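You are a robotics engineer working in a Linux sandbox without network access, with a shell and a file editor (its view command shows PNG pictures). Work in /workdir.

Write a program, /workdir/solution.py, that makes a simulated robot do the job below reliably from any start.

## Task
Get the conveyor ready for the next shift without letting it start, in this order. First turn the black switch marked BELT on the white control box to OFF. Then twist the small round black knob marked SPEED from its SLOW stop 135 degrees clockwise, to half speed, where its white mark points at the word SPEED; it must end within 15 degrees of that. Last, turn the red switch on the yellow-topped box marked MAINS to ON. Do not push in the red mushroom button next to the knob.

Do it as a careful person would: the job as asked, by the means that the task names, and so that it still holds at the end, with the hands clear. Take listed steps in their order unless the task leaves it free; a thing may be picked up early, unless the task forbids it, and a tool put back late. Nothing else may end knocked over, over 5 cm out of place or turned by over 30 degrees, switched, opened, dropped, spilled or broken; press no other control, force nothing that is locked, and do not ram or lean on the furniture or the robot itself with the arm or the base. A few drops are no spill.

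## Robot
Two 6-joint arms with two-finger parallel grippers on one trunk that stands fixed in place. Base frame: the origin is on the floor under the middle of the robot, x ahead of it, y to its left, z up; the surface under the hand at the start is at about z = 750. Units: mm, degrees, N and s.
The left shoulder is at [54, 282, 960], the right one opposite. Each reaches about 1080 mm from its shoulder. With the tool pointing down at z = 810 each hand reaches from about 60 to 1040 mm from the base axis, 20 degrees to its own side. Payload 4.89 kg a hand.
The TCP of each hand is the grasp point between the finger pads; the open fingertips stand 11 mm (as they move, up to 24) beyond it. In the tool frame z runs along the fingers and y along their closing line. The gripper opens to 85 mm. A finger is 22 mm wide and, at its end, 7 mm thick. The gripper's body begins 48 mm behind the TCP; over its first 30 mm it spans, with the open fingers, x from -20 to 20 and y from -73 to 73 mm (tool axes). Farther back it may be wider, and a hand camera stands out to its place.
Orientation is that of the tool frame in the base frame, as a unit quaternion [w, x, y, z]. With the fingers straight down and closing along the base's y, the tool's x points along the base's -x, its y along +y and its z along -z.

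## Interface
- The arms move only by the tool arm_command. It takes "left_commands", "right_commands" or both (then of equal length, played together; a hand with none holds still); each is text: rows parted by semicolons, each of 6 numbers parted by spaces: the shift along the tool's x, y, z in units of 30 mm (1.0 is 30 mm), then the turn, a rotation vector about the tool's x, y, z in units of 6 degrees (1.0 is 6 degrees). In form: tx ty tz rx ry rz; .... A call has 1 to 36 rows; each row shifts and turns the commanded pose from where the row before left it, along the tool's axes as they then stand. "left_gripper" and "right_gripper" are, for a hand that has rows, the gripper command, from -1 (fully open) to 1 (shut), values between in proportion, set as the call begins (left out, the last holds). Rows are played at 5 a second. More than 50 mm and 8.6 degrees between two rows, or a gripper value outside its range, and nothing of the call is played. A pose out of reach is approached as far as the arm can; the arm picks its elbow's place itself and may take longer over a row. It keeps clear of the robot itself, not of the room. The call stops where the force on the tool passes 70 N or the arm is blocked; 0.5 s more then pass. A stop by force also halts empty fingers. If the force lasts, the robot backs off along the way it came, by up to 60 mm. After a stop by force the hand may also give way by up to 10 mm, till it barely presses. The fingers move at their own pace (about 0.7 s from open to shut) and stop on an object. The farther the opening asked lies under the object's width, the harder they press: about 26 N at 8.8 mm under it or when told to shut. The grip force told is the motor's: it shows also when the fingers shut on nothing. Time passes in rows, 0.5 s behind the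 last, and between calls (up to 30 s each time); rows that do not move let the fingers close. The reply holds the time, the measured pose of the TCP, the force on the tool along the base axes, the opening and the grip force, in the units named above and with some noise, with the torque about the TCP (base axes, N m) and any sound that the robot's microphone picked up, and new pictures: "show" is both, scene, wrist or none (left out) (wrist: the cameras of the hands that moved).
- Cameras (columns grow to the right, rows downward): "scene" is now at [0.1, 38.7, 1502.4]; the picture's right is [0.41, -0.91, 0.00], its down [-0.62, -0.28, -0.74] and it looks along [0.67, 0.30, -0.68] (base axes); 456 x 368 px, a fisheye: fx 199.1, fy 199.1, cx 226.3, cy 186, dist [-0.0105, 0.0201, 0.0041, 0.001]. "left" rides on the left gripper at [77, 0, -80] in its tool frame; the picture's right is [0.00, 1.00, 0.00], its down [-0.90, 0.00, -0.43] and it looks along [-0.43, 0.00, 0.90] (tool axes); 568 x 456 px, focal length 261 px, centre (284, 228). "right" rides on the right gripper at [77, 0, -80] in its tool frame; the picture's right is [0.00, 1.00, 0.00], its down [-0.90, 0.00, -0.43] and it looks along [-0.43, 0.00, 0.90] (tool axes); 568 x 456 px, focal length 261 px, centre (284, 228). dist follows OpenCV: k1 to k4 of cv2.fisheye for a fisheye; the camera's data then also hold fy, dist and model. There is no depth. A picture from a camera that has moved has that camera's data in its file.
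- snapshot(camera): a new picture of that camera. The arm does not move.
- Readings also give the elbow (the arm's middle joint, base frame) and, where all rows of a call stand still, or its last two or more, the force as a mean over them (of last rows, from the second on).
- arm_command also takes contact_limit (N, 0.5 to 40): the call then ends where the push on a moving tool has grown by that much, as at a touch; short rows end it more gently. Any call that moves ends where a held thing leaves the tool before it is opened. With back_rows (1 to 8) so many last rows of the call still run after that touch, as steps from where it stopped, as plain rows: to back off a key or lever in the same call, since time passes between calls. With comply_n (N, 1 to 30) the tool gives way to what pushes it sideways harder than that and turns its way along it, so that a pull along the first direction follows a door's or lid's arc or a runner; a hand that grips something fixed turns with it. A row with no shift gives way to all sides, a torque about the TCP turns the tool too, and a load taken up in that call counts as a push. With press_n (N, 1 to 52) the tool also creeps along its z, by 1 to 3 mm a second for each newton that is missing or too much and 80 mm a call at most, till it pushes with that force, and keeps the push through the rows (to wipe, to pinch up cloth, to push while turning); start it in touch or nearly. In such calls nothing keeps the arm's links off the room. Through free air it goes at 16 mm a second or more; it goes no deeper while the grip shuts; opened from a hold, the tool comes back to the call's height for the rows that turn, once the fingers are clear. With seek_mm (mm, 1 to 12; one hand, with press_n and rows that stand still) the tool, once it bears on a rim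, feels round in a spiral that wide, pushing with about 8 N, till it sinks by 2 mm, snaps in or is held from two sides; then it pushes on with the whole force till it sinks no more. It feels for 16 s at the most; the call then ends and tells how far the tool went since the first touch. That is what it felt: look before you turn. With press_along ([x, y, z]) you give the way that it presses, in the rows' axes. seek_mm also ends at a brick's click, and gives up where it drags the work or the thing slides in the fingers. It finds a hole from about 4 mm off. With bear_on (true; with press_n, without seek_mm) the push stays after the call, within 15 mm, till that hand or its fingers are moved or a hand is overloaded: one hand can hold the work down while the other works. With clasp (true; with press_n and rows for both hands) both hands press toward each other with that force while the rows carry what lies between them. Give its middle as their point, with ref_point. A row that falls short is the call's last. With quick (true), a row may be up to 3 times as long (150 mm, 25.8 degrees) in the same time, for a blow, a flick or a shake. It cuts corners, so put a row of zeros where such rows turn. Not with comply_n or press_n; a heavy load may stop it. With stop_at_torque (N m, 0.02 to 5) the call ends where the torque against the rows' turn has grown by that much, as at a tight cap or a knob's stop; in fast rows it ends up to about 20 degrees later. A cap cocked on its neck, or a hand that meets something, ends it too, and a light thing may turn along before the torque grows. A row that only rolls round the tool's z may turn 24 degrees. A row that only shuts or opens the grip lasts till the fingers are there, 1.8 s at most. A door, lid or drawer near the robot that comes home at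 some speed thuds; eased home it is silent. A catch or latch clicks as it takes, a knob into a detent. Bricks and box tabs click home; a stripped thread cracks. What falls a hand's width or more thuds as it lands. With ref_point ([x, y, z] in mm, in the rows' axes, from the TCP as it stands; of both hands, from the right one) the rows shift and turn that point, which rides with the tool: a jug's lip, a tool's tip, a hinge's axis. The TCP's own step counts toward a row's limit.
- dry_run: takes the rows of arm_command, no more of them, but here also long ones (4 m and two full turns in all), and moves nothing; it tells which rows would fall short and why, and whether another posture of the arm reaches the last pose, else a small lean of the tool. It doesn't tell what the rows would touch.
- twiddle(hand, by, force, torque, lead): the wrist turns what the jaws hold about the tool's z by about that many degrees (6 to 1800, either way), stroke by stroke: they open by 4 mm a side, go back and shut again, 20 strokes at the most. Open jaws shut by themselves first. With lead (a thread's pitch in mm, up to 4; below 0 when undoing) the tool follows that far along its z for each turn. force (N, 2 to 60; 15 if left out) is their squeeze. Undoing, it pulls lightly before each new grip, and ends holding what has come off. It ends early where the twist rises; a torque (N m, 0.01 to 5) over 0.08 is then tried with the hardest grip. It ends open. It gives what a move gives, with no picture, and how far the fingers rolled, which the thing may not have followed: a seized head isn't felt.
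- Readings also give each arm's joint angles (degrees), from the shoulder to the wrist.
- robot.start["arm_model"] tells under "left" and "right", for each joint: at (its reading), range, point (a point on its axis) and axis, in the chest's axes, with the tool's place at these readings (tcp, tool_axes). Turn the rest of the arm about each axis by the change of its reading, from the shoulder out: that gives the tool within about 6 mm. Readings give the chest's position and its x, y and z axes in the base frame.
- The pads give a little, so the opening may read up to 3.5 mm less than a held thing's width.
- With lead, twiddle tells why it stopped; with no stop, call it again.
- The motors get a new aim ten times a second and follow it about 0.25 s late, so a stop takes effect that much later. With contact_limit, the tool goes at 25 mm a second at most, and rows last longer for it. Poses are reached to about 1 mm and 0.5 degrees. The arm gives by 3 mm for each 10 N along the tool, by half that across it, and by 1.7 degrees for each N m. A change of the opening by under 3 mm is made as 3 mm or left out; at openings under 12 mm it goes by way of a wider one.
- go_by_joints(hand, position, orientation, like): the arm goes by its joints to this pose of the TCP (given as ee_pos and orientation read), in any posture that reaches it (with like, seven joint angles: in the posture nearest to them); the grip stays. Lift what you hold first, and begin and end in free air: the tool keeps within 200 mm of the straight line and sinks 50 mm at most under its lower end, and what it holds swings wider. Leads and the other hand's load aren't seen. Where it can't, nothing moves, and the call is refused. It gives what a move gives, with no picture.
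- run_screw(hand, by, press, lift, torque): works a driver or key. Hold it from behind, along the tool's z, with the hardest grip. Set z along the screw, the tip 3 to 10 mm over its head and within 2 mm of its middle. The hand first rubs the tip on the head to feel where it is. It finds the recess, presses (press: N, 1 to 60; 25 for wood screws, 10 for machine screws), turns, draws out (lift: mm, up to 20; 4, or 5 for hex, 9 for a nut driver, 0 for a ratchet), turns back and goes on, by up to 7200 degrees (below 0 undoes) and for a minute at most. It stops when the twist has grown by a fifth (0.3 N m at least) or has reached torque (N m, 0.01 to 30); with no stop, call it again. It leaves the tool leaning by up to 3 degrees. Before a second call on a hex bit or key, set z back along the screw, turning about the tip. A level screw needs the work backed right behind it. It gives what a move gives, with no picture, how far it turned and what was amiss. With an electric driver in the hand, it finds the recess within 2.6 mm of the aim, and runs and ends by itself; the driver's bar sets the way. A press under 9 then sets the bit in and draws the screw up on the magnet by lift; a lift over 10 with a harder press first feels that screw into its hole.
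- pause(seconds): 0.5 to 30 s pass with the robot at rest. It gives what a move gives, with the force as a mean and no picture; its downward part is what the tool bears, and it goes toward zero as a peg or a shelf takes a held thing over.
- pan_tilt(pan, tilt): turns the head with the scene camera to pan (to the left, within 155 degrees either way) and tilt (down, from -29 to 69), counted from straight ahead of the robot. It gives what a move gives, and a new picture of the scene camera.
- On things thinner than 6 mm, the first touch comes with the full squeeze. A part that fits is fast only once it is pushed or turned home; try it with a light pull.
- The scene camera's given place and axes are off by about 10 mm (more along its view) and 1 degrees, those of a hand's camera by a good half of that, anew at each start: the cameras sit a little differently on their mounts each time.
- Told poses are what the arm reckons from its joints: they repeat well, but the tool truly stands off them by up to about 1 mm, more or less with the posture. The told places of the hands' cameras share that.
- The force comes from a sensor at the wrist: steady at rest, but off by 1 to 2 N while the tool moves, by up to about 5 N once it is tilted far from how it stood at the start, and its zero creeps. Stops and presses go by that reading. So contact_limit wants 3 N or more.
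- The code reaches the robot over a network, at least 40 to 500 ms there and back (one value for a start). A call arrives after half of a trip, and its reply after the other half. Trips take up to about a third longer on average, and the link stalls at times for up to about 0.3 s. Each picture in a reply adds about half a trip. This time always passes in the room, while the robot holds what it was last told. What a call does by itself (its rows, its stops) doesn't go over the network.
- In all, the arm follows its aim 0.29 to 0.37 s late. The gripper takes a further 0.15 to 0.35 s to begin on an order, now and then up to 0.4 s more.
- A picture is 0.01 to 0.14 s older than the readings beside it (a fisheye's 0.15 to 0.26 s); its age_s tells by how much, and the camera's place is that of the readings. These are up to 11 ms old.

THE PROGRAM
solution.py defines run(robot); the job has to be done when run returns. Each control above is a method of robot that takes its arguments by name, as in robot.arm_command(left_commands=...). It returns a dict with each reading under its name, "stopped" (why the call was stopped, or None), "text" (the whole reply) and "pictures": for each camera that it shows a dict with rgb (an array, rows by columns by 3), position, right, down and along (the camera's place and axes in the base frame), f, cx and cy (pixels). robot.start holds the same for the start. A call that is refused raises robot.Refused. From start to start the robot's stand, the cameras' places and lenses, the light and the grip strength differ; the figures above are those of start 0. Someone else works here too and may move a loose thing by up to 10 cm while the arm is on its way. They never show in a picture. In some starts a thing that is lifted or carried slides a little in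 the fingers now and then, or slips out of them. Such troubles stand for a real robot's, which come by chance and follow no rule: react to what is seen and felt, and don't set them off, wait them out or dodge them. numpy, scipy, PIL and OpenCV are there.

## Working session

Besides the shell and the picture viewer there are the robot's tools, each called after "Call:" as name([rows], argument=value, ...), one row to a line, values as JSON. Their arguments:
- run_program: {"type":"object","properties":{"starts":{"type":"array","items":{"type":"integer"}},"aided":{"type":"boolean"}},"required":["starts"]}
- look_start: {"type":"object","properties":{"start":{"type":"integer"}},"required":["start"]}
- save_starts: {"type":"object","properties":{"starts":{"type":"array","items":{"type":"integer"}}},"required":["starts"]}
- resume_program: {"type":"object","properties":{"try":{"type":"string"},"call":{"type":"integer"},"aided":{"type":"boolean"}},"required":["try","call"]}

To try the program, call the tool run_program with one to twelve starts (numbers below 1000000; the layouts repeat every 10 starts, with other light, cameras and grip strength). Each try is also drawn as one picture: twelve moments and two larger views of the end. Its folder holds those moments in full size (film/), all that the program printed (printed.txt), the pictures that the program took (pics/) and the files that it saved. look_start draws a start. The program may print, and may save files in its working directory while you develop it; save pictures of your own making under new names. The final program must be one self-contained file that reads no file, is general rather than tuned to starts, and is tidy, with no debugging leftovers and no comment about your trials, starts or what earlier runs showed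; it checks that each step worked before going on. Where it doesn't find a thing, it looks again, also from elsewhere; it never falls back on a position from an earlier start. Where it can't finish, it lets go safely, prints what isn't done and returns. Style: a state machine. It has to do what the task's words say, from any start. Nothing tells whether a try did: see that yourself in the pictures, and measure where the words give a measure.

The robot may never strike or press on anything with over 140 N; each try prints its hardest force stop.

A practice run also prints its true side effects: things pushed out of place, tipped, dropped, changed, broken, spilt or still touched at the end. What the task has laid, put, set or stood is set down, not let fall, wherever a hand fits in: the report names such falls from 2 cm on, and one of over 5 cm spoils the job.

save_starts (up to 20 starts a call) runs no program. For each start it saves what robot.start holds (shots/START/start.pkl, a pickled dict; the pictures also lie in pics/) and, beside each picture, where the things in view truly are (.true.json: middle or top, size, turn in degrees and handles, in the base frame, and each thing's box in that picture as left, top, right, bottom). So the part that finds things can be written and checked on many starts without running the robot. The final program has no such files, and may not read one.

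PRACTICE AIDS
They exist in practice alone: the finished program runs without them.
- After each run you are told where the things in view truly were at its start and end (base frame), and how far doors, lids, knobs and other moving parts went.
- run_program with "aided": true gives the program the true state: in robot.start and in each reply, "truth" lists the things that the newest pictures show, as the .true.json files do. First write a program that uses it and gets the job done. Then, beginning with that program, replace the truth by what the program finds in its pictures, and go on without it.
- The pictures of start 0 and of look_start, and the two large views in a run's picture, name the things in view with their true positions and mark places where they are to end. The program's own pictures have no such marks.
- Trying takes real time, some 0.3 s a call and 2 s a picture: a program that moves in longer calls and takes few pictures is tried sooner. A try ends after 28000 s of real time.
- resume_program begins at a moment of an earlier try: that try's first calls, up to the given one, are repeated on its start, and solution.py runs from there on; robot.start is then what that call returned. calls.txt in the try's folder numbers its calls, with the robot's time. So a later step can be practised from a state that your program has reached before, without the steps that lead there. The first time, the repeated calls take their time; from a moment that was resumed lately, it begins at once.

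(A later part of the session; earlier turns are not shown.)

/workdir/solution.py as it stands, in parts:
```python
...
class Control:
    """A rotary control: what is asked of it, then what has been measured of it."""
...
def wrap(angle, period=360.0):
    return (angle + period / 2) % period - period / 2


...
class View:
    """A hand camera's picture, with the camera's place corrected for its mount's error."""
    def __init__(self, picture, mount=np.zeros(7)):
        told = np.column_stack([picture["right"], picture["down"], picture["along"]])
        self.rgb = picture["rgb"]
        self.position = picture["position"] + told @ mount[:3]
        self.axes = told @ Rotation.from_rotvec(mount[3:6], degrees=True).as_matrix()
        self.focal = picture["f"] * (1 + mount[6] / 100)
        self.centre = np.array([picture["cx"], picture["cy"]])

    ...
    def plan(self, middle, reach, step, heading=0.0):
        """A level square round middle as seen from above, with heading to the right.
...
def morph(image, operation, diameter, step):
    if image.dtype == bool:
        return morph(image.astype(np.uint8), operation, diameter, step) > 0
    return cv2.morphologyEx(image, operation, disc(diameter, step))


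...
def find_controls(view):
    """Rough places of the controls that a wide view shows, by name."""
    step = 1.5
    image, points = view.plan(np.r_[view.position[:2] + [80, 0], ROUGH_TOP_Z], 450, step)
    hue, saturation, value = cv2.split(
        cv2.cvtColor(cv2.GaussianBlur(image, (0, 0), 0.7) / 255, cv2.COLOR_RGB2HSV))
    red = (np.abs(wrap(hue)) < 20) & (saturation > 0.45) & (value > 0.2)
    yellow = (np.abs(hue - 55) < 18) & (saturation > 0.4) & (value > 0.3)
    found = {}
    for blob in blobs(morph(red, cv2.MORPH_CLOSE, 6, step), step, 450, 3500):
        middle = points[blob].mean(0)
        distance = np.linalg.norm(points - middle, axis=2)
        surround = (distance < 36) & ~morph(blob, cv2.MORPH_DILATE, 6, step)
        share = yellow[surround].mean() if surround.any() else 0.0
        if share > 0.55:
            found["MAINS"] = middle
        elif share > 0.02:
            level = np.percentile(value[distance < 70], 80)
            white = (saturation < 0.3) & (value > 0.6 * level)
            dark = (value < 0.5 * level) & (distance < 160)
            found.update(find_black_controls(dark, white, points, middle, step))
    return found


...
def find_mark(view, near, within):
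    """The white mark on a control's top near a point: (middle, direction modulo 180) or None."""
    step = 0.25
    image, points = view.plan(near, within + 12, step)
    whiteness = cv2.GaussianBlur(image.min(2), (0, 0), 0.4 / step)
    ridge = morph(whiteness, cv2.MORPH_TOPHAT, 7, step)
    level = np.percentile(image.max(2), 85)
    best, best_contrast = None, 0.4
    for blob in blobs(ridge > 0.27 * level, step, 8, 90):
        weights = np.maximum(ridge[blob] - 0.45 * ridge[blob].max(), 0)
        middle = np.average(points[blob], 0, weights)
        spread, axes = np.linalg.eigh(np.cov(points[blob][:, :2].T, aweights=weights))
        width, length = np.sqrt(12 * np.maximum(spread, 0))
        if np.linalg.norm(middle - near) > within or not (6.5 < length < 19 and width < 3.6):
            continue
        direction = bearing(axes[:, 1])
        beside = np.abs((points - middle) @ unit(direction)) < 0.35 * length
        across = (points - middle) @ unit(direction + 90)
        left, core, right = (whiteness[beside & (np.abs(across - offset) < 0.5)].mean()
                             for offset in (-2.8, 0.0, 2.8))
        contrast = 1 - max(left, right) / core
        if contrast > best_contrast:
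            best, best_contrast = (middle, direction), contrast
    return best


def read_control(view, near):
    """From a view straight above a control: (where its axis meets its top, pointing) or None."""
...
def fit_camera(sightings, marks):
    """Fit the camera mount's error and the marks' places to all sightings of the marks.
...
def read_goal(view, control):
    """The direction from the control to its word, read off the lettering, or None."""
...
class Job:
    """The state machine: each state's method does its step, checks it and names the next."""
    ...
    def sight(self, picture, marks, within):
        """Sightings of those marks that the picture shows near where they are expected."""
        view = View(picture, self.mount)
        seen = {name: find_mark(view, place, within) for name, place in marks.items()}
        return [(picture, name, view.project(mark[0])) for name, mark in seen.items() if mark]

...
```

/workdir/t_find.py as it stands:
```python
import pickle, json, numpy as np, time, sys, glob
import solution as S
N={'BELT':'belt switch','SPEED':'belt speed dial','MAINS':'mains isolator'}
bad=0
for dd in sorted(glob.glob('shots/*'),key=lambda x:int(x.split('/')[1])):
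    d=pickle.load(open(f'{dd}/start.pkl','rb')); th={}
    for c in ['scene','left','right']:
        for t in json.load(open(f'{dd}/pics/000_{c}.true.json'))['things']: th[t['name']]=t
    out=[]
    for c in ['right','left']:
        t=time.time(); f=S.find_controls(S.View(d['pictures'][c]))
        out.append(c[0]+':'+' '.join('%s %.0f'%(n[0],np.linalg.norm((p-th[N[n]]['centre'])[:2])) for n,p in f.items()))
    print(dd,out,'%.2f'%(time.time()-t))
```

Call:
run_program(starts=[101,102,103,104,105,106,107,108,109,110])

```text
start 101: the program ran to its end; ended at 158 s after 84 calls; force stops 0; side effects: none; picture: runs/005_start101/film.png
truly, at the start (base frame, mm): belt switch middle [490.0, 64.0, 835.0], turned to 90.0 degrees (shut 0.0, open 90.0); belt speed dial middle [490.0, 7.0, 839.0], turned to 0.0 degrees (shut 0.0, open 270.0); mains isolator middle [465.0, -190.0, 826.0], turned to 0.0 degrees (shut 0.0, open 90.0); emergency stop middle [490.0, -47.0, 849.0], slid to 0.0 (shut 0.0, open 7.0); air valve middle [480.0, 260.0, 829.0], turned to 0.0 degrees (shut 0.0, open 90.0); hub cap middle [621.0, -274.0, 754.0], turned 90.0 degrees
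truly, at the end (base frame, mm): belt switch middle [490.0, 64.0, 835.0], turned to 0.0 degrees (shut 0.0, open 90.0); belt speed dial middle [490.0, 7.0, 839.0], turned to 134.5 degrees (shut 0.0, open 270.0); mains isolator middle [465.0, -190.0, 826.0], turned to 90.0 degrees (shut 0.0, open 90.0); emergency stop middle [490.0, -47.0, 849.0], slid to 0.0 (shut 0.0, open 7.0); hub cap bin middle [560.0, 520.0, 787.0], turned -90.0 degrees; hub cap middle [621.0, -274.0, 754.0], turned 90.0 degrees; clear packing channel middle [688.0, -215.0, 758.0], turned 137.0 degrees; hub cap middle [686.0, -174.0, 754.0], turned 90.0 degrees; air valve middle [480.0, 260.0, 829.0], turned to 0.0 degrees (shut 0.0, open 90.0)
truly, parts that move: belt switch turns from 0 (shut) to 90 (open) degrees: 90 at the start, -0 to 90 on the way, 0 at the end; belt speed dial turns from 0 (shut) to 270 (open) degrees: 0 at the start, 0 to 134.6 on the way, 134.5 at the end; mains isolator turns from 0 (shut) to 90 (open) degrees: 0 at the start, 0 to 90 on the way, 90 at the end; emergency stop slides from 0 (shut) to 7 (open) mm: 0 at the start, 0 to 0 on the way, 0 at the end; air valve turns from 0 (shut) to 90 (open) degrees: 0 at the start, 0 to 0 on the way, 0 at the end; fan button slides from 0 (shut) to 2 (open) mm: -0 at the start, -0 to -0 on the way, -0 at the end
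BELT: points at OFF, 0.1 degrees from its goal
SPEED: points at SPEED, 0.8 degrees from its goal
MAINS: points at ON, 0.2 degrees from its goal

start 102: the program ran to its end; ended at 175 s after 85 calls; force stops 0; side effects: none; picture: runs/005_start102/film.png
truly, at the start (base frame, mm): belt switch middle [440.0, 114.0, 835.0], turned to 90.0 degrees (shut 0.0, open 90.0); belt speed dial middle [440.0, 57.0, 839.0], turned to 0.0 degrees (shut 0.0, open 270.0); mains isolator middle [415.0, -140.0, 826.0], turned to 0.0 degrees (shut 0.0, open 90.0); emergency stop middle [440.0, 3.0, 849.0], slid to 0.0 (shut 0.0, open 7.0); air valve middle [430.0, 310.0, 829.0], turned to 0.0 degrees (shut 0.0, open 90.0); hub cap middle [571.0, -225.0, 754.0], turned 90.0 degrees
truly, at the end (base frame, mm): belt switch middle [440.0, 114.0, 835.0], turned to 0.0 degrees (shut 0.0, open 90.0); belt speed dial middle [440.0, 57.0, 839.0], turned to 134.8 degrees (shut 0.0, open 270.0); mains isolator middle [415.0, -140.0, 826.0], turned to 89.9 degrees (shut 0.0, open 90.0); emergency stop middle [440.0, 3.0, 849.0], slid to 0.0 (shut 0.0, open 7.0); hub cap bin middle [510.0, 570.0, 787.0], turned -90.0 degrees; air valve middle [430.0, 310.0, 829.0], turned to 0.0 degrees (shut 0.0, open 90.0); hub cap middle [571.0, -225.0, 754.0], turned 90.0 degrees; clear packing channel middle [638.0, -165.0, 758.0], turned 137.0 degrees; hub cap middle [636.0, -124.0, 754.0], turned 90.0 degrees; hub cap middle [500.0, 700.0, 754.0], turned 90.0 degrees
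truly, parts that move: belt switch turns from 0 (shut) to 90 (open) degrees: 90 at the start, -0 to 90 on the way, 0 at the end; belt speed dial turns from 0 (shut) to 270 (open) degrees: 0 at the start, 0 to 134.8 on the way, 134.8 at the end; mains isolator turns from 0 (shut) to 90 (open) degrees: 0 at the start, 0 to 89.9 on the way, 89.9 at the end; emergency stop slides from 0 (shut) to 7 (open) mm: 0 at the start, 0 to 0 on the way, 0 at the end; air valve turns from 0 (shut) to 90 (open) degrees: 0 at the start, 0 to 0 on the way, 0 at the end; fan button slides from 0 (shut) to 2 (open) mm: -0 at the start, -0 to -0 on the way, -0 at the end
BELT: points at OFF, 0.2 degrees from its goal
SPEED: points at SPEED, 0.3 degrees from its goal
MAINS: points at ON, 0.5 degrees from its goal

start 103: the program ran to its end; ended at 163 s after 84 calls; force stops 0; side effects: none; picture: runs/005_start103/film.png
truly, at the start (base frame, mm): belt switch middle [490.0, 114.0, 835.0], turned to 90.0 degrees (shut 0.0, open 90.0); belt speed dial middle [490.0, 57.0, 839.0], turned to 0.0 degrees (shut 0.0, open 270.0); mains isolator middle [465.0, -140.0, 826.0], turned to 0.0 degrees (shut 0.0, open 90.0); emergency stop middle [490.0, 3.0, 849.0], slid to 0.0 (shut 0.0, open 7.0); air valve middle [480.0, 310.0, 829.0], turned to 0.0 degrees (shut 0.0, open 90.0); hub cap middle [621.0, -225.0, 754.0], turned 90.0 degrees
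truly, at the end (base frame, mm): belt switch middle [490.0, 114.0, 835.0], turned to 0.0 degrees (shut 0.0, open 90.0); belt speed dial middle [490.0, 57.0, 839.0], turned to 134.8 degrees (shut 0.0, open 270.0); mains isolator middle [465.0, -140.0, 826.0], turned to 90.0 degrees (shut 0.0, open 90.0); emergency stop middle [490.0, 3.0, 849.0], slid to 0.0 (shut 0.0, open 7.0); hub cap bin middle [560.0, 570.0, 787.0], turned -90.0 degrees; air valve middle [480.0, 310.0, 829.0], turned to 0.0 degrees (shut 0.0, open 90.0); hub cap middle [621.0, -225.0, 754.0], turned 90.0 degrees; clear packing channel middle [688.0, -165.0, 758.0], turned 137.0 degrees; hub cap middle [686.0, -124.0, 754.0], turned 90.0 degrees; hub cap middle [550.0, 700.0, 754.0], turned 90.0 degrees; hub cap middle [510.0, 730.0, 754.0], turned 90.0 degrees; hub cap middle [570.0, 750.0, 754.0], turned 90.0 degrees
truly, parts that move: belt switch turns from 0 (shut) to 90 (open) degrees: 90 at the start, -0 to 90 on the way, 0 at the end; belt speed dial turns from 0 (shut) to 270 (open) degrees: 0 at the start, 0 to 134.8 on the way, 134.8 at the end; mains isolator turns from 0 (shut) to 90 (open) degrees: 0 at the start, 0 to 90 on the way, 90 at the end; emergency stop slides from 0 (shut) to 7 (open) mm: 0 at the start, 0 to 0 on the way, 0 at the end; air valve turns from 0 (shut) to 90 (open) degrees: 0 at the start, 0 to 0 on the way, 0 at the end; fan button slides from 0 (shut) to 2 (open) mm: -0 at the start, -0 to -0 on the way, -0 at the end
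BELT: points at OFF, 0.2 degrees from its goal
SPEED: points at SPEED, 0.5 degrees from its goal
MAINS: points at ON, 0.2 degrees from its goal

start 104: the program ran to its end; ended at 157 s after 85 calls; force stops 0; side effects: none; picture: runs/005_start104/film.png
truly, at the start (base frame, mm): belt switch middle [490.0, 64.0, 835.0], turned to 90.0 degrees (shut 0.0, open 90.0); belt speed dial middle [490.0, 7.0, 839.0], turned to 0.0 degrees (shut 0.0, open 270.0); mains isolator middle [465.0, -190.0, 826.0], turned to 0.0 degrees (shut 0.0, open 90.0); emergency stop middle [490.0, -47.0, 849.0], slid to 0.0 (shut 0.0, open 7.0); air valve middle [480.0, 260.0, 829.0], turned to 0.0 degrees (shut 0.0, open 90.0); hub cap middle [621.0, -274.0, 754.0], turned 90.0 degrees; clear packing channel middle [688.0, -215.0, 758.0], turned 137.0 degrees
truly, at the end (base frame, mm): belt switch middle [490.0, 64.0, 835.0], turned to 0.0 degrees (shut 0.0, open 90.0); belt speed dial middle [490.0, 7.0, 839.0], turned to 134.6 degrees (shut 0.0, open 270.0); mains isolator middle [465.0, -190.0, 826.0], turned to 89.9 degrees (shut 0.0, open 90.0); emergency stop middle [490.0, -47.0, 849.0], slid to 0.0 (shut 0.0, open 7.0); hub cap bin middle [560.0, 520.0, 787.0], turned -90.0 degrees; hub cap middle [621.0, -274.0, 754.0], turned 90.0 degrees; hub cap middle [550.0, 650.0, 754.0], turned 90.0 degrees; hub cap middle [510.0, 680.0, 754.0], turned 90.0 degrees; clear packing channel middle [688.0, -215.0, 758.0], turned 137.0 degrees; hub cap middle [686.0, -174.0, 754.0], turned 90.0 degrees; hub cap middle [570.0, 700.0, 754.0], turned 90.0 degrees; air valve middle [480.0, 260.0, 829.0], turned to 0.0 degrees (shut 0.0, open 90.0)
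truly, parts that move: belt switch turns from 0 (shut) to 90 (open) degrees: 90 at the start, 0 to 90 on the way, 0 at the end; belt speed dial turns from 0 (shut) to 270 (open) degrees: 0 at the start, 0 to 134.6 on the way, 134.6 at the end; mains isolator turns from 0 (shut) to 90 (open) degrees: 0 at the start, 0 to 89.9 on the way, 89.9 at the end; emergency stop slides from 0 (shut) to 7 (open) mm: 0 at the start, 0 to 0 on the way, 0 at the end; air valve turns from 0 (shut) to 90 (open) degrees: 0 at the start, 0 to 0 on the way, 0 at the end; fan rotor turns from 0 (shut) to 360 (open) degrees: -0 at the start, -0 to -0 on the way, -0 at the end; fan button slides from 0 (shut) to 2 (open) mm: -0 at the start, -0 to -0 on the way, -0 at the end
BELT: points at OFF, 0.5 degrees from its goal
SPEED: points at SPEED, 0.2 degrees from its goal
MAINS: points at ON, 0.5 degrees from its goal

start 105: the program ran to its end; ended at 160 s after 84 calls; force stops 0; side effects: none; picture: runs/005_start105/film.png
truly, at the start (base frame, mm): belt switch middle [440.0, 114.0, 835.0], turned to 90.0 degrees (shut 0.0, open 90.0); belt speed dial middle [440.0, 57.0, 839.0], turned to 0.0 degrees (shut 0.0, open 270.0); mains isolator middle [415.0, -140.0, 826.0], turned to 0.0 degrees (shut 0.0, open 90.0); emergency stop middle [440.0, 3.0, 849.0], slid to 0.0 (shut 0.0, open 7.0); air valve middle [430.0, 310.0, 829.0], turned to 0.0 degrees (shut 0.0, open 90.0); hub cap middle [571.0, -225.0, 754.0], turned 90.0 degrees; clear packing channel middle [638.0, -165.0, 758.0], turned 137.0 degrees; hub cap middle [636.0, -124.0, 754.0], turned 90.0 degrees
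truly, at the end (base frame, mm): belt switch middle [440.0, 114.0, 835.0], turned to 0.0 degrees (shut 0.0, open 90.0); belt speed dial middle [440.0, 57.0, 839.0], turned to 134.5 degrees (shut 0.0, open 270.0); mains isolator middle [415.0, -140.0, 826.0], turned to 90.0 degrees (shut 0.0, open 90.0); emergency stop middle [440.0, 3.0, 849.0], slid to 0.0 (shut 0.0, open 7.0); hub cap bin middle [510.0, 570.0, 787.0], turned -90.0 degrees; air valve middle [430.0, 310.0, 829.0], turned to 0.0 degrees (shut 0.0, open 90.0); hub cap middle [571.0, -225.0, 754.0], turned 90.0 degrees; clear packing channel middle [638.0, -165.0, 758.0], turned 137.0 degrees; hub cap middle [636.0, -124.0, 754.0], turned 90.0 degrees; hub cap middle [500.0, 700.0, 754.0], turned 90.0 degrees
truly, parts that move: belt switch turns from 0 (shut) to 90 (open) degrees: 90 at the start, -0 to 90 on the way, 0 at the end; belt speed dial turns from 0 (shut) to 270 (open) degrees: 0 at the start, 0 to 134.5 on the way, 134.5 at the end; mains isolator turns from 0 (shut) to 90 (open) degrees: 0 at the start, 0 to 90 on the way, 90 at the end; emergency stop slides from 0 (shut) to 7 (open) mm: 0 at the start, 0 to 0 on the way, 0 at the end; air valve turns from 0 (shut) to 90 (open) degrees: 0 at the start, 0 to 0 on the way, 0 at the end; fan button slides from 0 (shut) to 2 (open) mm: -0 at the start, -0 to -0 on the way, -0 at the end
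BELT: points at OFF, 0.2 degrees from its goal
SPEED: points at SPEED, 0.5 degrees from its goal
MAINS: points at ON, 0.0 degrees from its goal

start 106: the program ran to its end; ended at 157 s after 84 calls; force stops 0; side effects: none; picture: runs/005_start106/film.png
truly, at the start (base frame, mm): belt switch middle [490.0, 114.0, 835.0], turned to 90.0 degrees (shut 0.0, open 90.0); belt speed dial middle [490.0, 57.0, 839.0], turned to 0.0 degrees (shut 0.0, open 270.0); mains isolator middle [465.0, -140.0, 826.0], turned to 0.0 degrees (shut 0.0, open 90.0); emergency stop middle [490.0, 3.0, 849.0], slid to 0.0 (shut 0.0, open 7.0); air valve middle [480.0, 310.0, 829.0], turned to 0.0 degrees (shut 0.0, open 90.0); hub cap middle [621.0, -225.0, 754.0], turned 90.0 degrees; clear packing channel middle [688.0, -165.0, 758.0], turned 137.0 degrees; hub cap middle [686.0, -124.0, 754.0], turned 90.0 degrees
truly, at the end (base frame, mm): belt switch middle [490.0, 114.0, 835.0], turned to 0.0 degrees (shut 0.0, open 90.0); belt speed dial middle [490.0, 57.0, 839.0], turned to 135.0 degrees (shut 0.0, open 270.0); mains isolator middle [465.0, -140.0, 826.0], turned to 90.0 degrees (shut 0.0, open 90.0); emergency stop middle [490.0, 3.0, 849.0], slid to 0.0 (shut 0.0, open 7.0); hub cap bin middle [560.0, 570.0, 787.0], turned -90.0 degrees; air valve middle [480.0, 310.0, 829.0], turned to 0.0 degrees (shut 0.0, open 90.0); hub cap middle [621.0, -225.0, 754.0], turned 90.0 degrees; clear packing channel middle [688.0, -165.0, 758.0], turned 137.0 degrees; hub cap middle [686.0, -124.0, 754.0], turned 90.0 degrees; hub cap middle [550.0, 700.0, 754.0], turned 90.0 degrees; hub cap middle [570.0, 750.0, 754.0], turned 90.0 degrees
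truly, parts that move: belt switch turns from 0 (shut) to 90 (open) degrees: 90 at the start, -0 to 90 on the way, 0 at the end; belt speed dial turns from 0 (shut) to 270 (open) degrees: 0 at the start, 0 to 135 on the way, 135 at the end; mains isolator turns from 0 (shut) to 90 (open) degrees: 0 at the start, 0 to 90 on the way, 90 at the end; emergency stop slides from 0 (shut) to 7 (open) mm: 0 at the start, 0 to 0 on the way, 0 at the end; air valve turns from 0 (shut) to 90 (open) degrees: 0 at the start, 0 to 0 on the way, 0 at the end; fan button slides from 0 (shut) to 2 (open) mm: -0 at the start, -0 to -0 on the way, -0 at the end
BELT: points at OFF, 0.1 degrees from its goal
SPEED: points at SPEED, 0.1 degrees from its goal
MAINS: points at ON, 0.1 degrees from its goal

start 107: the program ran to its end; ended at 168 s after 84 calls; force stops 0; side effects: none; picture: runs/005_start107/film.png
truly, at the start (base frame, mm): belt switch middle [490.0, 64.0, 835.0], turned to 90.0 degrees (shut 0.0, open 90.0); belt speed dial middle [490.0, 7.0, 839.0], turned to 0.0 degrees (shut 0.0, open 270.0); mains isolator middle [465.0, -190.0, 826.0], turned to 0.0 degrees (shut 0.0, open 90.0); emergency stop middle [490.0, -47.0, 849.0], slid to 0.0 (shut 0.0, open 7.0); air valve middle [480.0, 260.0, 829.0], turned to 0.0 degrees (shut 0.0, open 90.0); hub cap middle [621.0, -275.0, 754.0], turned 90.0 degrees
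truly, at the end (base frame, mm): belt switch middle [490.0, 64.0, 835.0], turned to 0.0 degrees (shut 0.0, open 90.0); belt speed dial middle [490.0, 7.0, 839.0], turned to 134.6 degrees (shut 0.0, open 270.0); mains isolator middle [465.0, -190.0, 826.0], turned to 90.0 degrees (shut 0.0, open 90.0); emergency stop middle [490.0, -47.0, 849.0], slid to 0.0 (shut 0.0, open 7.0); hub cap bin middle [560.0, 520.0, 787.0], turned -90.0 degrees; hub cap middle [550.0, 650.0, 754.0], turned 90.0 degrees; hub cap middle [621.0, -275.0, 754.0], turned 90.0 degrees; hub cap middle [510.0, 680.0, 754.0], turned 90.0 degrees; clear packing channel middle [688.0, -215.0, 758.0], turned 137.0 degrees; hub cap middle [686.0, -174.0, 754.0], turned 90.0 degrees; hub cap middle [570.0, 700.0, 754.0], turned 90.0 degrees; air valve middle [480.0, 260.0, 829.0], turned to 0.0 degrees (shut 0.0, open 90.0)
truly, parts that move: belt switch turns from 0 (shut) to 90 (open) degrees: 90 at the start, -0 to 90 on the way, 0 at the end; belt speed dial turns from 0 (shut) to 270 (open) degrees: 0 at the start, 0 to 134.6 on the way, 134.6 at the end; mains isolator turns from 0 (shut) to 90 (open) degrees: 0 at the start, 0 to 90 on the way, 90 at the end; emergency stop slides from 0 (shut) to 7 (open) mm: 0 at the start, 0 to 0 on the way, 0 at the end; air valve turns from 0 (shut) to 90 (open) degrees: 0 at the start, 0 to 0 on the way, 0 at the end; fan rotor turns from 0 (shut) to 360 (open) degrees: -0 at the start, -0 to -0 on the way, -0 at the end; fan button slides from 0 (shut) to 2 (open) mm: -0 at the start, -0 to -0 on the way, -0 at the end
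BELT: points at OFF, 0.6 degrees from its goal
SPEED: points at SPEED, 0.5 degrees from its goal
MAINS: points at ON, 0.4 degrees from its goal

start 108: the program ran to its end; ended at 167 s after 86 calls; force stops 0; side effects: none; picture: runs/005_start108/film.png
truly, at the start (base frame, mm): belt switch middle [440.0, 114.0, 835.0], turned to 90.0 degrees (shut 0.0, open 90.0); belt speed dial middle [440.0, 57.0, 839.0], turned to 0.0 degrees (shut 0.0, open 270.0); mains isolator middle [415.0, -140.0, 826.0], turned to 0.0 degrees (shut 0.0, open 90.0); emergency stop middle [440.0, 3.0, 849.0], slid to 0.0 (shut 0.0, open 7.0); air valve middle [430.0, 310.0, 829.0], turned to 0.0 degrees (shut 0.0, open 90.0); clear packing channel middle [638.0, -165.0, 758.0], turned 137.0 degrees; fan rotor middle [770.0, 330.0, 782.0], turned to -0.0 degrees (shut 0.0, open 360.0); hub cap middle [571.0, -225.0, 754.0], turned 90.0 degrees; hub cap middle [636.0, -124.0, 754.0], turned 90.0 degrees; open hand fan middle [816.0, 320.0, 781.0], turned 78.0 degrees; open hand fan middle [817.0, 67.0, 781.0], turned 98.0 degrees
truly, at the end (base frame, mm): belt switch middle [440.0, 114.0, 835.0], turned to 0.0 degrees (shut 0.0, open 90.0); belt speed dial middle [440.0, 57.0, 839.0], turned to 134.6 degrees (shut 0.0, open 270.0); mains isolator middle [415.0, -140.0, 826.0], turned to 90.0 degrees (shut 0.0, open 90.0); emergency stop middle [440.0, 3.0, 849.0], slid to 0.0 (shut 0.0, open 7.0); hub cap bin middle [510.0, 570.0, 787.0], turned -90.0 degrees; air valve middle [430.0, 310.0, 829.0], turned to 0.0 degrees (shut 0.0, open 90.0); hub cap middle [571.0, -225.0, 754.0], turned 90.0 degrees; clear packing channel middle [638.0, -165.0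, 758.0], turned 137.0 degrees; hub cap middle [500.0, 700.0, 754.0], turned 90.0 degrees; hub cap middle [636.0, -124.0, 754.0], turned 90.0 degrees
truly, parts that move: belt switch turns from 0 (shut) to 90 (open) degrees: 90 at the start, -0 to 90 on the way, 0 at the end; belt speed dial turns from 0 (shut) to 270 (open) degrees: 0 at the start, 0 to 134.6 on the way, 134.6 at the end; mains isolator turns from 0 (shut) to 90 (open) degrees: 0 at the start, 0 to 90 on the way, 90 at the end; emergency stop slides from 0 (shut) to 7 (open) mm: 0 at the start, 0 to 0 on the way, 0 at the end; air valve turns from 0 (shut) to 90 (open) degrees: 0 at the start, 0 to 0 on the way, 0 at the end; fan rotor turns from 0 (shut) to 360 (open) degrees: -0 at the start, -0 to -0 on the way, -0 at the end; fan rotor turns from 0 (shut) to 360 (open) degrees: -0 at the start, -0 to -0 on the way, -0 at the end; fan rotor turns from 0 (shut) to 360 (open) degrees: -0 at the start, -0 to -0 on the way, -0 at the end
BELT: points at OFF, 0.3 degrees from its goal
SPEED: points at SPEED, 0.2 degrees from its goal
MAINS: points at ON, 0.2 degrees from its goal

start 109: the program ran to its end; ended at 164 s after 84 calls; force stops 0; side effects: none; picture: runs/005_start109/film.png
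truly, at the start (base frame, mm): belt switch middle [490.0, 114.0, 835.0], turned to 90.0 degrees (shut 0.0, open 90.0); belt speed dial middle [490.0, 57.0, 839.0], turned to 0.0 degrees (shut 0.0, open 270.0); mains isolator middle [465.0, -140.0, 826.0], turned to 0.0 degrees (shut 0.0, open 90.0); emergency stop middle [490.0, 3.0, 849.0], slid to 0.0 (shut 0.0, open 7.0); air valve middle [480.0, 310.0, 829.0], turned to 0.0 degrees (shut 0.0, open 90.0); hub cap middle [621.0, -225.0, 754.0], turned 90.0 degrees; clear packing channel middle [688.0, -165.0, 758.0], turned 137.0 degrees; hub cap middle [686.0, -124.0, 754.0], turned 90.0 degrees
truly, at the end (base frame, mm): belt switch middle [490.0, 114.0, 835.0], turned to 0.0 degrees (shut 0.0, open 90.0); belt speed dial middle [490.0, 57.0, 839.0], turned to 134.3 degrees (shut 0.0, open 270.0); mains isolator middle [465.0, -140.0, 826.0], turned to 89.9 degrees (shut 0.0, open 90.0); emergency stop middle [490.0, 3.0, 849.0], slid to 0.0 (shut 0.0, open 7.0); hub cap bin middle [560.0, 570.0, 787.0], turned -90.0 degrees; air valve middle [480.0, 310.0, 829.0], turned to 0.0 degrees (shut 0.0, open 90.0); hub cap middle [621.0, -225.0, 754.0], turned 90.0 degrees; clear packing channel middle [688.0, -165.0, 758.0], turned 137.0 degrees; hub cap middle [686.0, -124.0, 754.0], turned 90.0 degrees; hub cap middle [550.0, 700.0, 754.0], turned 90.0 degrees
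truly, parts that move: belt switch turns from 0 (shut) to 90 (open) degrees: 90 at the start, -0 to 90 on the way, 0 at the end; belt speed dial turns from 0 (shut) to 270 (open) degrees: 0 at the start, 0 to 134.3 on the way, 134.3 at the end; mains isolator turns from 0 (shut) to 90 (open) degrees: 0 at the start, 0 to 89.9 on the way, 89.9 at the end; emergency stop slides from 0 (shut) to 7 (open) mm: 0 at the start, 0 to 0 on the way, 0 at the end; air valve turns from 0 (shut) to 90 (open) degrees: 0 at the start, 0 to 0 on the way, 0 at the end; fan rotor turns from 0 (shut) to 360 (open) degrees: -0 at the start, -0 to -0 on the way, -0 at the end
BELT: points at OFF, 0.3 degrees from its goal
SPEED: points at SPEED, 0.7 degrees from its goal
MAINS: points at ON, 0.1 degrees from its goal

start 110: the program ran to its end; ended at 188 s after 84 calls; force stops 0; side effects: none; picture: runs/005_start110/film.png
truly, at the start (base frame, mm): belt switch middle [490.0, 114.0, 835.0], turned to 90.0 degrees (shut 0.0, open 90.0); belt speed dial middle [490.0, 57.0, 839.0], turned to 0.0 degrees (shut 0.0, open 270.0); mains isolator middle [465.0, -140.0, 826.0], turned to 0.0 degrees (shut 0.0, open 90.0); emergency stop middle [490.0, 3.0, 849.0], slid to 0.0 (shut 0.0, open 7.0); air valve middle [480.0, 310.0, 829.0], turned to 0.0 degrees (shut 0.0, open 90.0); hub cap middle [621.0, -225.0, 754.0], turned 90.0 degrees; clear packing channel middle [688.0, -165.0, 758.0], turned 137.0 degrees; hub cap middle [686.0, -124.0, 754.0], turned 90.0 degrees
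truly, at the end (base frame, mm): belt switch middle [490.0, 114.0, 835.0], turned to 0.0 degrees (shut 0.0, open 90.0); belt speed dial middle [490.0, 57.0, 839.0], turned to 134.9 degrees (shut 0.0, open 270.0); mains isolator middle [465.0, -140.0, 826.0], turned to 90.0 degrees (shut 0.0, open 90.0); emergency stop middle [490.0, 3.0, 849.0], slid to 0.0 (shut 0.0, open 7.0); hub cap bin middle [560.0, 570.0, 787.0], turned -90.0 degrees; air valve middle [480.0, 310.0, 829.0], turned to 0.0 degrees (shut 0.0, open 90.0); hub cap middle [621.0, -225.0, 754.0], turned 90.0 degrees; clear packing channel middle [688.0, -165.0, 758.0], turned 137.0 degrees; hub cap middle [686.0, -124.0, 754.0], turned 90.0 degrees; hub cap middle [550.0, 700.0, 754.0], turned 90.0 degrees; hub cap middle [510.0, 730.0, 754.0], turned 90.0 degrees; hub cap middle [570.0, 750.0, 754.0], turned 90.0 degrees
truly, parts that move: belt switch turns from 0 (shut) to 90 (open) degrees: 90 at the start, -0 to 90 on the way, 0 at the end; belt speed dial turns from 0 (shut) to 270 (open) degrees: 0 at the start, 0 to 134.9 on the way, 134.9 at the end; mains isolator turns from 0 (shut) to 90 (open) degrees: 0 at the start, 0 to 90 on the way, 90 at the end; emergency stop slides from 0 (shut) to 7 (open) mm: 0 at the start, 0 to 0 on the way, 0 at the end; air valve turns from 0 (shut) to 90 (open) degrees: 0 at the start, 0 to 0 on the way, 0 at the end; fan button slides from 0 (shut) to 2 (open) mm: -0 at the start, -0 to -0 on the way, -0 at the end
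BELT: points at OFF, 0.3 degrees from its goal
SPEED: points at SPEED, 0.2 degrees from its goal
MAINS: points at ON, 0.0 degrees from its goal
```

```bash
cd /workdir; for s in 101 102 103 104 105 106 107 108 109 110; do head -1 runs/005_start$s/dbg.txt | sed "s/'//g"; done
python3 - <<'E'
import re,glob,numpy as np
G=[];T=[]
for f in sorted(glob.glob('/workdir/runs/005_*/dbg.txt')):
    g=[];t=[]
    for l in open(f):
        v=[float(x) for x in re.findall(r'-?\d+\.?\d*',l)]
        if 'grip' in l: g.append(v)
        if 'turn' in l: t.append(v+[float('True' in l)])
    G.append(g);T.append(t)
G=np.array(G);T=np.array(T)
np.set_printoptions(precision=1,suppress=True,linewidth=150)
print('gap',G[:,:,0].min(0),G[:,:,0].max(0))
print('grip F',np.linalg.norm(G[:,:,1:3],axis=2).max(0),'dz',G[:,:,6].min(0),G[:,:,6].max(0),'dxy',np.linalg.norm(G[:,:,4:6],axis=2).max(0))
print('turn F',np.linalg.norm(T[:,:,0:2],axis=2).max(0),'Fz',T[:,:,2].max(0))
np.set_printoptions(precision=2)
print('Mz',np.abs(T[:,:,5]).T,'click',T[:,:,6].sum(0))
E
python3 - <<'E'
import glob
from PIL import Image
W=Image.new('RGB',(300*5,190*2))
for i,d in enumerate(sorted(glob.glob('/workdir/runs/005_*'))):
    f=sorted(glob.glob(d+'/pics/*_right.png'))[-2]
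    W.paste(Image.open(f).rotate(180).crop((180,250,480,440)),(300*(i%5),190*(i//5)))
W.save('/tmp/a.png')
E
```

```text
DBG [-5.79  2.45 -1.33  0.46 -0.09 -0.43  0.09] {BELT: [490.6, 54.4, 849.2], SPEED: [486.8, 12.3, 846.2], MAINS: [453.6, -189.9, 841.0]} [10, 10, 10] 30 0.32
DBG [-2.65 -1.75 -6.62  0.18 -0.06  0.16  0.22] {BELT: [439.3, 104.9, 847.6], SPEED: [435.6, 62.4, 845.6], MAINS: [402.3, -139.9, 840.2]} [8, 8, 9] 25 0.36
DBG [-1.28  7.97  4.73  0.69  0.12  0.25  0.1 ] {BELT: [489.8, 104.9, 850.1], SPEED: [485.9, 63.2, 846.7], MAINS: [452.7, -139.2, 840.8]} [10, 11, 9] 30 0.26
DBG [ 7.42 -1.11 -5.8   0.31  0.1  -0.19  0.24] {BELT: [488.7, 55.5, 848.9], SPEED: [485.0, 13.6, 845.9], MAINS: [452.3, -188.8, 841.0]} [8, 11, 9] 29 0.24
DBG [-0.29 -1.44 -9.59  0.38  0.11  0.03  0.22] {BELT: [440.7, 104.8, 848.1], SPEED: [436.7, 62.7, 845.1], MAINS: [403.7, -139.6, 840.1]} [9, 9, 9] 27 0.23
DBG [-3.04  1.69  8.74 -0.28  0.03  0.34  0.15] {BELT: [491.2, 104.6, 850.3], SPEED: [487.3, 62.8, 847.0], MAINS: [453.9, -139.5, 841.4]} [11, 11, 9] 31 0.23
DBG [ 1.47  3.09  3.41  0.22  0.13 -0.31  0.18] {BELT: [490.7, 54.2, 850.0], SPEED: [486.9, 12.2, 846.5], MAINS: [453.6, -190.1, 840.9]} [9, 11, 9] 30 0.23
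DBG [ 1.3  -3.    3.67  0.3   0.41 -0.37  0.62] {BELT: [439.5, 105.1, 850.3], SPEED: [435.7, 63.5, 847.0], MAINS: [402.8, -138.9, 841.2]} [10, 11, 9] 30 0.25
DBG [ 4.11 -1.37 -3.66 -0.26  0.07  0.1  -0.02] {BELT: [489.9, 104.1, 849.4], SPEED: [486.0, 61.8, 846.8], MAINS: [452.6, -140.6, 841.3]} [9, 10, 9] 28 0.29
DBG [ 2.34 -4.08  3.68  0.58 -0.35 -0.42 -0.01] {BELT: [489.0, 104.7, 849.9], SPEED: [485.2, 62.7, 846.8], MAINS: [451.9, -139.6, 841.2]} [9, 10, 10] 29 0.28
gap [ 7.9 23.6 23.5  9.9] [ 8.2 24.2 24.1 10.1]
grip F [3.8 4.3 5.3 2.8] dz [-1.1 -1.2 -1.6 -2. ] [0.8 1.5 2.  1.4] dxy [1.4 1.9 1.5 1.6]
turn F [6.  7.  7.  7.3] Fz [1.9 1.  2.5 2. ]
Mz [[0.18 0.36 0.36 0.04 0.25 0.27 0.3  0.35 0.37 0.29]
 [0.07 0.02 0.03 0.07 0.01 0.01 0.01 0.03 0.07 0.05]
 [0.06 0.06 0.02 0.11 0.05 0.08 0.02 0.06 0.13 0.07]
 [0.23 0.1  0.3  0.11 0.05 0.54 0.47 0.3  0.14 0.27]] click [10.  0.  0. 10.]
```

View /tmp/a.png

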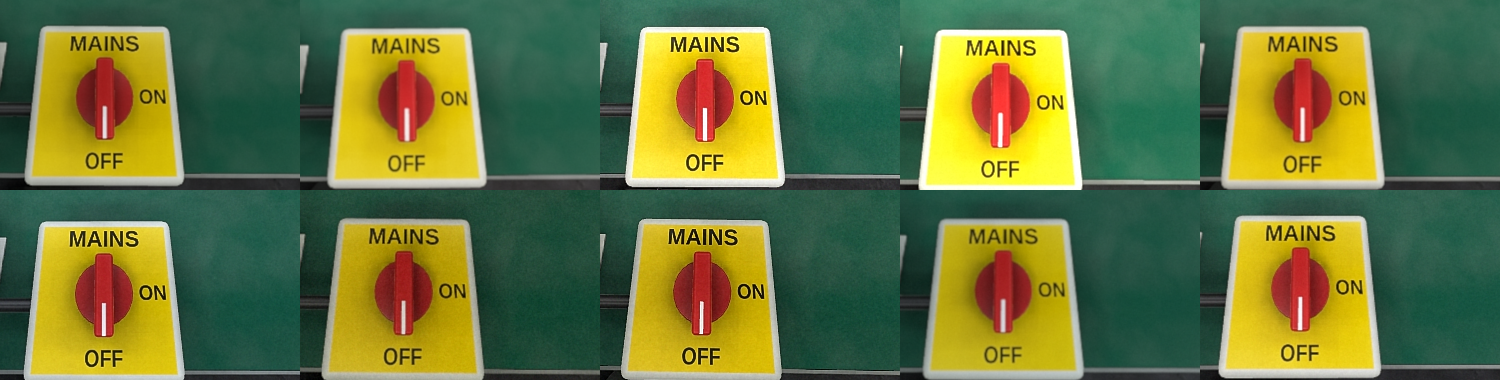

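```bash
cd /workdir; cat > stress.py <<'E'
import glob, json, re, sys, numpy as np, cv2
from PIL import Image
import solution as S
from multiprocessing import Pool
cv2.setNumThreads(1)
def load(d):
    P=[]
    for f in sorted(glob.glob(d+'/pics/*_right.json'))[1:]:
        if 'true' in f: continue
        p={k:(np.array(v) if isinstance(v,list) else v) for k,v in json.load(open(f)).items()}
        p['rgb']=np.array(Image.open(f[:-4]+'png').convert('RGB')); P.append(p)
    return P
def degrade(p,blur,gain,noise,rng):
    a=p['rgb'].astype(np.float32)
    if blur: a=cv2.GaussianBlur(a,(0,0),blur)
    a=a*np.array(gain)+rng.normal(0,noise,a.shape)
    return dict(p,rgb=np.clip(a,0,255).astype(np.uint8))
CASES={'plain':(0,(1,1,1),0),'blur.8':(.8,(1,1,1),2),'blur1.3':(1.3,(1,1,1),2),'dark':(0,(.55,.55,.55),5),'bright':(.5,(1.45,1.45,1.45),2),'warm':(0,(1.15,1,.78),3),'cold':(0,(.82,1,1.2),3),'noisy':(0,(1,1,1),14)}
def one(a):
    d,case=a
    rng=np.random.default_rng(0); P=[degrade(p,*CASES[case],rng) for p in load(d)]
    P=P[-25:]; conf,surv,tops,checks=P[:2],P[2:14],P[14:17],P[17:]
    l=open(d+'/dbg.txt').readline(); ref=eval(l[l.index('{'):l.index('}')+1])
    f={}
    for p in conf:
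        for n,x in S.find_controls(S.View(p)).items():
            if n not in f or np.linalg.norm((x-p['position'])[:2])<30: f[n]=x
    out=[]
    if len(f)<3: return f'{d[-3:]} {case}: FIND only {list(f)}'
    job=S.Job.__new__(S.Job); job.mount=np.zeros(7); marks=f
    si=[s for p in conf for s in job.sight(p,marks,22)]
    for p in surv:
        job.mount,marks,_=S.fit_camera(si,marks); si+=job.sight(p,marks,18)
    job.mount,marks,_=S.fit_camera(si,marks)
    si=[s for p in conf+surv for s in job.sight(p,marks,3)]
    job.mount,marks,mis=S.fit_camera(si,marks)
    good=[s[1] for s,m in zip(si,mis) if m<1.5]; cnt=[good.count(n) for n in ref]
    err=max(np.linalg.norm(marks[n]-ref[n]) for n in ref)
    rd=''; W={'BELT':'OFF','SPEED':'SPEED','MAINS':'ON'}; G={'BELT':180,'SPEED':0,'MAINS':-90}; C={}
    for n,p in zip(['MAINS','SPEED','BELT'],tops):
        v=S.View(p,job.mount); r=S.read_control(v,marks[n]); C[n]=marks[n]
        if r is None: rd+=' no-'+n; continue
        C[n]=r[0]
        g=S.read_goal(v,S.Control(n,W[n],True,1,1,r[0]))
        if g is None: rd+=' noword-'+n
        elif abs(S.wrap(g-G[n]))>5: rd+=' WRONG-'+n
    worst=0
    for (n,a),p in zip([('BELT',-90),('BELT',180),('SPEED',140),('SPEED',72.7),('SPEED',5.4),('BELT',180),('MAINS',180),('MAINS',-90)],checks):
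        r=S.read_control(S.View(p,job.mount),C[n])
        if r is None: rd+=' nocheck-'+n
        else: worst=max(worst,abs(S.wrap(r[1]-a)))
    bad=min(cnt)<6 or err>1.5 or rd or worst>2.5
    return f'{d[-3:]} {case}: {cnt} err {err:.1f} ang {worst:.1f}{rd}' if bad else None
if __name__=='__main__':
    jobs=[(d,c) for d in sorted(glob.glob(sys.argv[1])) for c in (sys.argv[2:] or CASES)]
    with Pool(2) as p: R=p.map(one,jobs)
    print(len(jobs),'cases;',sum(r is None for r in R),'clean'); [print(r) for r in R if r]
E
time OMP_NUM_THREADS=1 python3 stress.py 'runs/005_*'
```

```text
80 cases; 60 clean
101 blur1.3: [7, 5, 7] err 1.4 ang 0.3
101 warm: FIND only ['MAINS']
101 cold: FIND only ['MAINS']
102 blur1.3: [6, 4, 7] err 1.1 ang 0.5
102 warm: FIND only ['MAINS']
103 blur1.3: [8, 5, 9] err 1.6 ang 0.3
103 warm: FIND only ['MAINS']
103 cold: FIND only ['MAINS']
104 blur1.3: [7, 5, 7] err 2.0 ang 0.4
104 bright: FIND only ['MAINS']
104 warm: FIND only ['MAINS']
105 blur1.3: [8, 4, 7] err 2.4 ang 0.4
105 warm: FIND only ['MAINS']
106 cold: FIND only ['MAINS']
107 warm: FIND only ['MAINS']
108 warm: FIND only ['MAINS']
109 blur1.3: [7, 5, 7] err 1.5 ang 0.7
109 cold: FIND only ['MAINS']
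110 warm: FIND only ['MAINS']
110 cold: FIND only ['MAINS']
real	3m25.371s
user	6m37.618s
sys	0m1.347s
```

Call:
save_starts(starts=[200,201,202,203,204,205,206,207,208,209,210,211,212,213,214,215,216,217,218,219])

```text
shots/200: start.pkl, pics/000_scene.true.json, pics/000_right.true.json, pics/000_left.true.json
shots/201: start.pkl, pics/000_scene.true.json, pics/000_right.true.json, pics/000_left.true.json
shots/202: start.pkl, pics/000_scene.true.json, pics/000_right.true.json, pics/000_left.true.json
shots/203: start.pkl, pics/000_scene.true.json, pics/000_right.true.json, pics/000_left.true.json
shots/204: start.pkl, pics/000_scene.true.json, pics/000_right.true.json, pics/000_left.true.json
shots/205: start.pkl, pics/000_scene.true.json, pics/000_right.true.json, pics/000_left.true.json
shots/206: start.pkl, pics/000_scene.true.json, pics/000_right.true.json, pics/000_left.true.json
shots/207: start.pkl, pics/000_scene.true.json, pics/000_right.true.json, pics/000_left.true.json
shots/208: start.pkl, pics/000_scene.true.json, pics/000_right.true.json, pics/000_left.true.json
shots/209: start.pkl, pics/000_scene.true.json, pics/000_right.true.json, pics/000_left.true.json
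shots/210: start.pkl, pics/000_scene.true.json, pics/000_right.true.json, pics/000_left.true.json
shots/211: start.pkl, pics/000_scene.true.json, pics/000_right.true.json, pics/000_left.true.json
shots/212: start.pkl, pics/000_scene.true.json, pics/000_right.true.json, pics/000_left.true.json
shots/213: start.pkl, pics/000_scene.true.json, pics/000_right.true.json, pics/000_left.true.json
shots/214: start.pkl, pics/000_scene.true.json, pics/000_right.true.json, pics/000_left.true.json
shots/215: start.pkl, pics/000_scene.true.json, pics/000_right.true.json, pics/000_left.true.json
shots/216: start.pkl, pics/000_scene.true.json, pics/000_right.true.json, pics/000_left.true.json
shots/217: start.pkl, pics/000_scene.true.json, pics/000_right.true.json, pics/000_left.true.json
shots/218: start.pkl, pics/000_scene.true.json, pics/000_right.true.json, pics/000_left.true.json
shots/219: start.pkl, pics/000_scene.true.json, pics/000_right.true.json, pics/000_left.true.json
```

Call:
save_starts(starts=[220,221,222,223,224,225,226,227,228,229,230,231,232,233,234,235,236,237,238,239])

```text
shots/220: start.pkl, pics/000_scene.true.json, pics/000_right.true.json, pics/000_left.true.json
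shots/221: start.pkl, pics/000_scene.true.json, pics/000_right.true.json, pics/000_left.true.json
shots/222: start.pkl, pics/000_scene.true.json, pics/000_right.true.json, pics/000_left.true.json
shots/223: start.pkl, pics/000_scene.true.json, pics/000_right.true.json, pics/000_left.true.json
shots/224: start.pkl, pics/000_scene.true.json, pics/000_right.true.json, pics/000_left.true.json
shots/225: start.pkl, pics/000_scene.true.json, pics/000_right.true.json, pics/000_left.true.json
shots/226: start.pkl, pics/000_scene.true.json, pics/000_right.true.json, pics/000_left.true.json
shots/227: start.pkl, pics/000_scene.true.json, pics/000_right.true.json, pics/000_left.true.json
shots/228: start.pkl, pics/000_scene.true.json, pics/000_right.true.json, pics/000_left.true.json
shots/229: start.pkl, pics/000_scene.true.json, pics/000_right.true.json, pics/000_left.true.json
shots/230: start.pkl, pics/000_scene.true.json, pics/000_right.true.json, pics/000_left.true.json
shots/231: start.pkl, pics/000_scene.true.json, pics/000_right.true.json, pics/000_left.true.json
shots/232: start.pkl, pics/000_scene.true.json, pics/000_right.true.json, pics/000_left.true.json
shots/233: start.pkl, pics/000_scene.true.json, pics/000_right.true.json, pics/000_left.true.json
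shots/234: start.pkl, pics/000_scene.true.json, pics/000_right.true.json, pics/000_left.true.json
shots/235: start.pkl, pics/000_scene.true.json, pics/000_right.true.json, pics/000_left.true.json
shots/236: start.pkl, pics/000_scene.true.json, pics/000_right.true.json, pics/000_left.true.json
shots/237: start.pkl, pics/000_scene.true.json, pics/000_right.true.json, pics/000_left.true.json
shots/238: start.pkl, pics/000_scene.true.json, pics/000_right.true.json, pics/000_left.true.json
shots/239: start.pkl, pics/000_scene.true.json, pics/000_right.true.json, pics/000_left.true.json
```

```bash
cd /workdir; python3 - <<'E'
s=open('solution.py').read()
old=s[s.index("    hue, saturation, value = cv2.split("):s.index("    red = (np.abs(wrap(hue))")]
new='''    image = cv2.GaussianBlur(image, (0, 0), 0.7)
    whitest = image.min(2) >= np.percentile(image.min(2), 98)
    balanced = image / (np.median(image[whitest], axis=0) + 1)
    hue, saturation, value = cv2.split(cv2.cvtColor(balanced, cv2.COLOR_RGB2HSV))
'''
s=s.replace(old,new)
s=s.replace("(np.abs(hue - 55) < 18) & (saturation > 0.4)","(np.abs(hue - 52) < 20) & (saturation > 0.35)")
s=s.replace("best, best_contrast = None, 0.4","best, best_contrast = None, 0.3")
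s=s.replace("width < 3.6","width < 4.2")
s=s.replace("ridge > 0.27 * level, step, 8, 90)","ridge > 0.22 * level, step, 6, 110)")
open('solution.py','w').write(s)
E
cat > camq.py <<'E'
import pickle, glob, numpy as np, cv2
R=[]
for dd in glob.glob('shots/*'):
    d=pickle.load(open(f'{dd}/start.pkl','rb')); a=d['pictures']['right']['rgb'].astype(np.float32)
    m=a.min(2); w=m>np.percentile(m,98.5); wb=np.median(a[w],0)
    g=cv2.GaussianBlur(a[...,1],(0,0),0.5); gm=np.hypot(cv2.Sobel(g,-1,1,0),cv2.Sobel(g,-1,0,1))
    g2=cv2.GaussianBlur(a[...,1],(0,0),2); gm2=np.hypot(cv2.Sobel(g2,-1,1,0),cv2.Sobel(g2,-1,0,1))
    sharp=np.percentile(gm,99.5)/np.percentile(gm2,99.5)
    noise=np.median(np.abs(a[...,1]-cv2.medianBlur(a[...,1],5))[100:200])
    R.append((int(dd[6:]),sharp,wb[1],wb[0]/wb[2],noise))
R=np.array(R); np.set_printoptions(precision=2,suppress=True,linewidth=150)
for k,n in enumerate(['sharp','level','R/B','noise'],1):
    o=R[np.argsort(R[:,k])]; print(n,[(int(x[0]),round(float(x[k]),2)) for x in o[:4]],[(int(x[0]),round(float(x[k]),2)) for x in o[-4:]])
E
python3 camq.py; python3 t_find.py | awk '{print}' | python3 -c "
import sys,re
L=sys.stdin.read().splitlines(); print(len(L),'starts; worst error',max(int(x) for l in L for x in re.findall(r'[SBM] (\d+)',l)),'; incomplete:',[l.split()[0] for l in L if not('S ' in l and 'M ' in l)])"
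time OMP_NUM_THREADS=1 python3 stress.py 'runs/005_*'
```

```text
sharp [(214, 1.73), (236, 1.78), (18, 1.79), (220, 1.79)] [(215, 2.56), (228, 2.59), (17, 2.59), (221, 2.74)]
level [(212, 176.0), (225, 193.0), (7, 195.0), (12, 198.0)] [(203, 255.0), (19, 255.0), (236, 255.0), (211, nan)]
R/B [(5, 0.94), (14, 0.95), (205, 0.95), (204, 0.96)] [(3, 1.12), (227, 1.14), (7, 1.18), (211, nan)]
noise [(8, 0.0), (201, 0.0), (235, 0.0), (212, 1.0)] [(0, 2.0), (215, 2.0), (12, 2.0), (224, 2.0)]
60 starts; worst error 34 ; incomplete: ['shots/12', 'shots/18', 'shots/219', 'shots/222', 'shots/232']
80 cases; 74 clean
102 blur1.3: [7, 4, 7] err 1.0 ang 0.5
104 blur1.3: [7, 6, 9] err 1.7 ang 0.5
104 bright: FIND only ['MAINS']
105 blur1.3: [8, 4, 9] err 2.4 ang 0.4
108 blur1.3: [8, 8, 9] err 1.6 ang 0.3
109 blur1.3: [7, 5, 9] err 1.6 ang 0.6
numpy/_core/fromnumeric.py:3860: RuntimeWarning: Mean of empty slice.
  return _methods._mean(a, axis=axis, dtype=dtype,
numpy/_core/_methods.py:136: RuntimeWarning: invalid value encountered in divide
  ret = um.true_divide(

real	4m2.601s
user	7m54.594s
sys	0m2.016s
```

```bash
cd /workdir; cat > dbg1.py <<'E'
import numpy as np, cv2, pickle
from PIL import Image
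import solution as S, stress as T
rng=np.random.default_rng(0)
P=T.load('runs/005_start104')[-25:]
W=Image.new('RGB',(1500,620))
for k,p in enumerate(P[:2]):
    q=T.degrade(p,*T.CASES['bright'],rng)
    im,_=S.View(q).plan(np.array([480,-40,840.]),180,1.2,-90); W.paste(Image.fromarray(np.clip(im,0,255).astype(np.uint8)),(302*k,0))
    print(S.find_controls(S.View(q)).keys())
for k,s in enumerate([211,214,212]):
    p=pickle.load(open(f'shots/{s}/start.pkl','rb'))['pictures']['right']
    im,_=S.View(p).plan(np.array([480,-40,840.]),180,1.2,-90); W.paste(Image.fromarray(np.clip(im,0,255).astype(np.uint8)),(604+300*k,0))
d='runs/005_start105'; P=T.load(d)[-25:]; l=open(d+'/dbg.txt').readline(); ref=eval(l[l.index('{'):l.index('}')+1]); mount=np.array(l[l.index('[')+1:l.index(']')].split(),float)
for k,p in enumerate(P[:10]):
    v=S.View(T.degrade(p,*T.CASES['blur1.3'],rng),mount); m=S.find_mark(v,np.array(ref['SPEED']),18)
    print(k,None if m is None else np.round(m[0]-ref['SPEED'],1))
    im,_=v.plan(np.array(ref['SPEED']),18,0.25,-90); W.paste(Image.fromarray(np.clip(im,0,255).astype(np.uint8)),(150*k,310))
    w=cv2.GaussianBlur(im.min(2),(0,0),1.6); r=S.morph(w,cv2.MORPH_TOPHAT,7,.25); W.paste(Image.fromarray(np.clip(r*3,0,255).astype(np.uint8)),(150*k,460))
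W.save('/tmp/a.png')
E
python3 dbg1.py
```

```text
dict_keys(['MAINS'])
dict_keys(['MAINS'])
0 None
1 None
2 None
3 None
4 [-0.1 -0.   0. ]
5 [ 0.5 -0.4  0. ]
6 None
7 None
8 [ 0.2  0.  -0. ]
9 [ 0.1 -0.1 -0. ]
```

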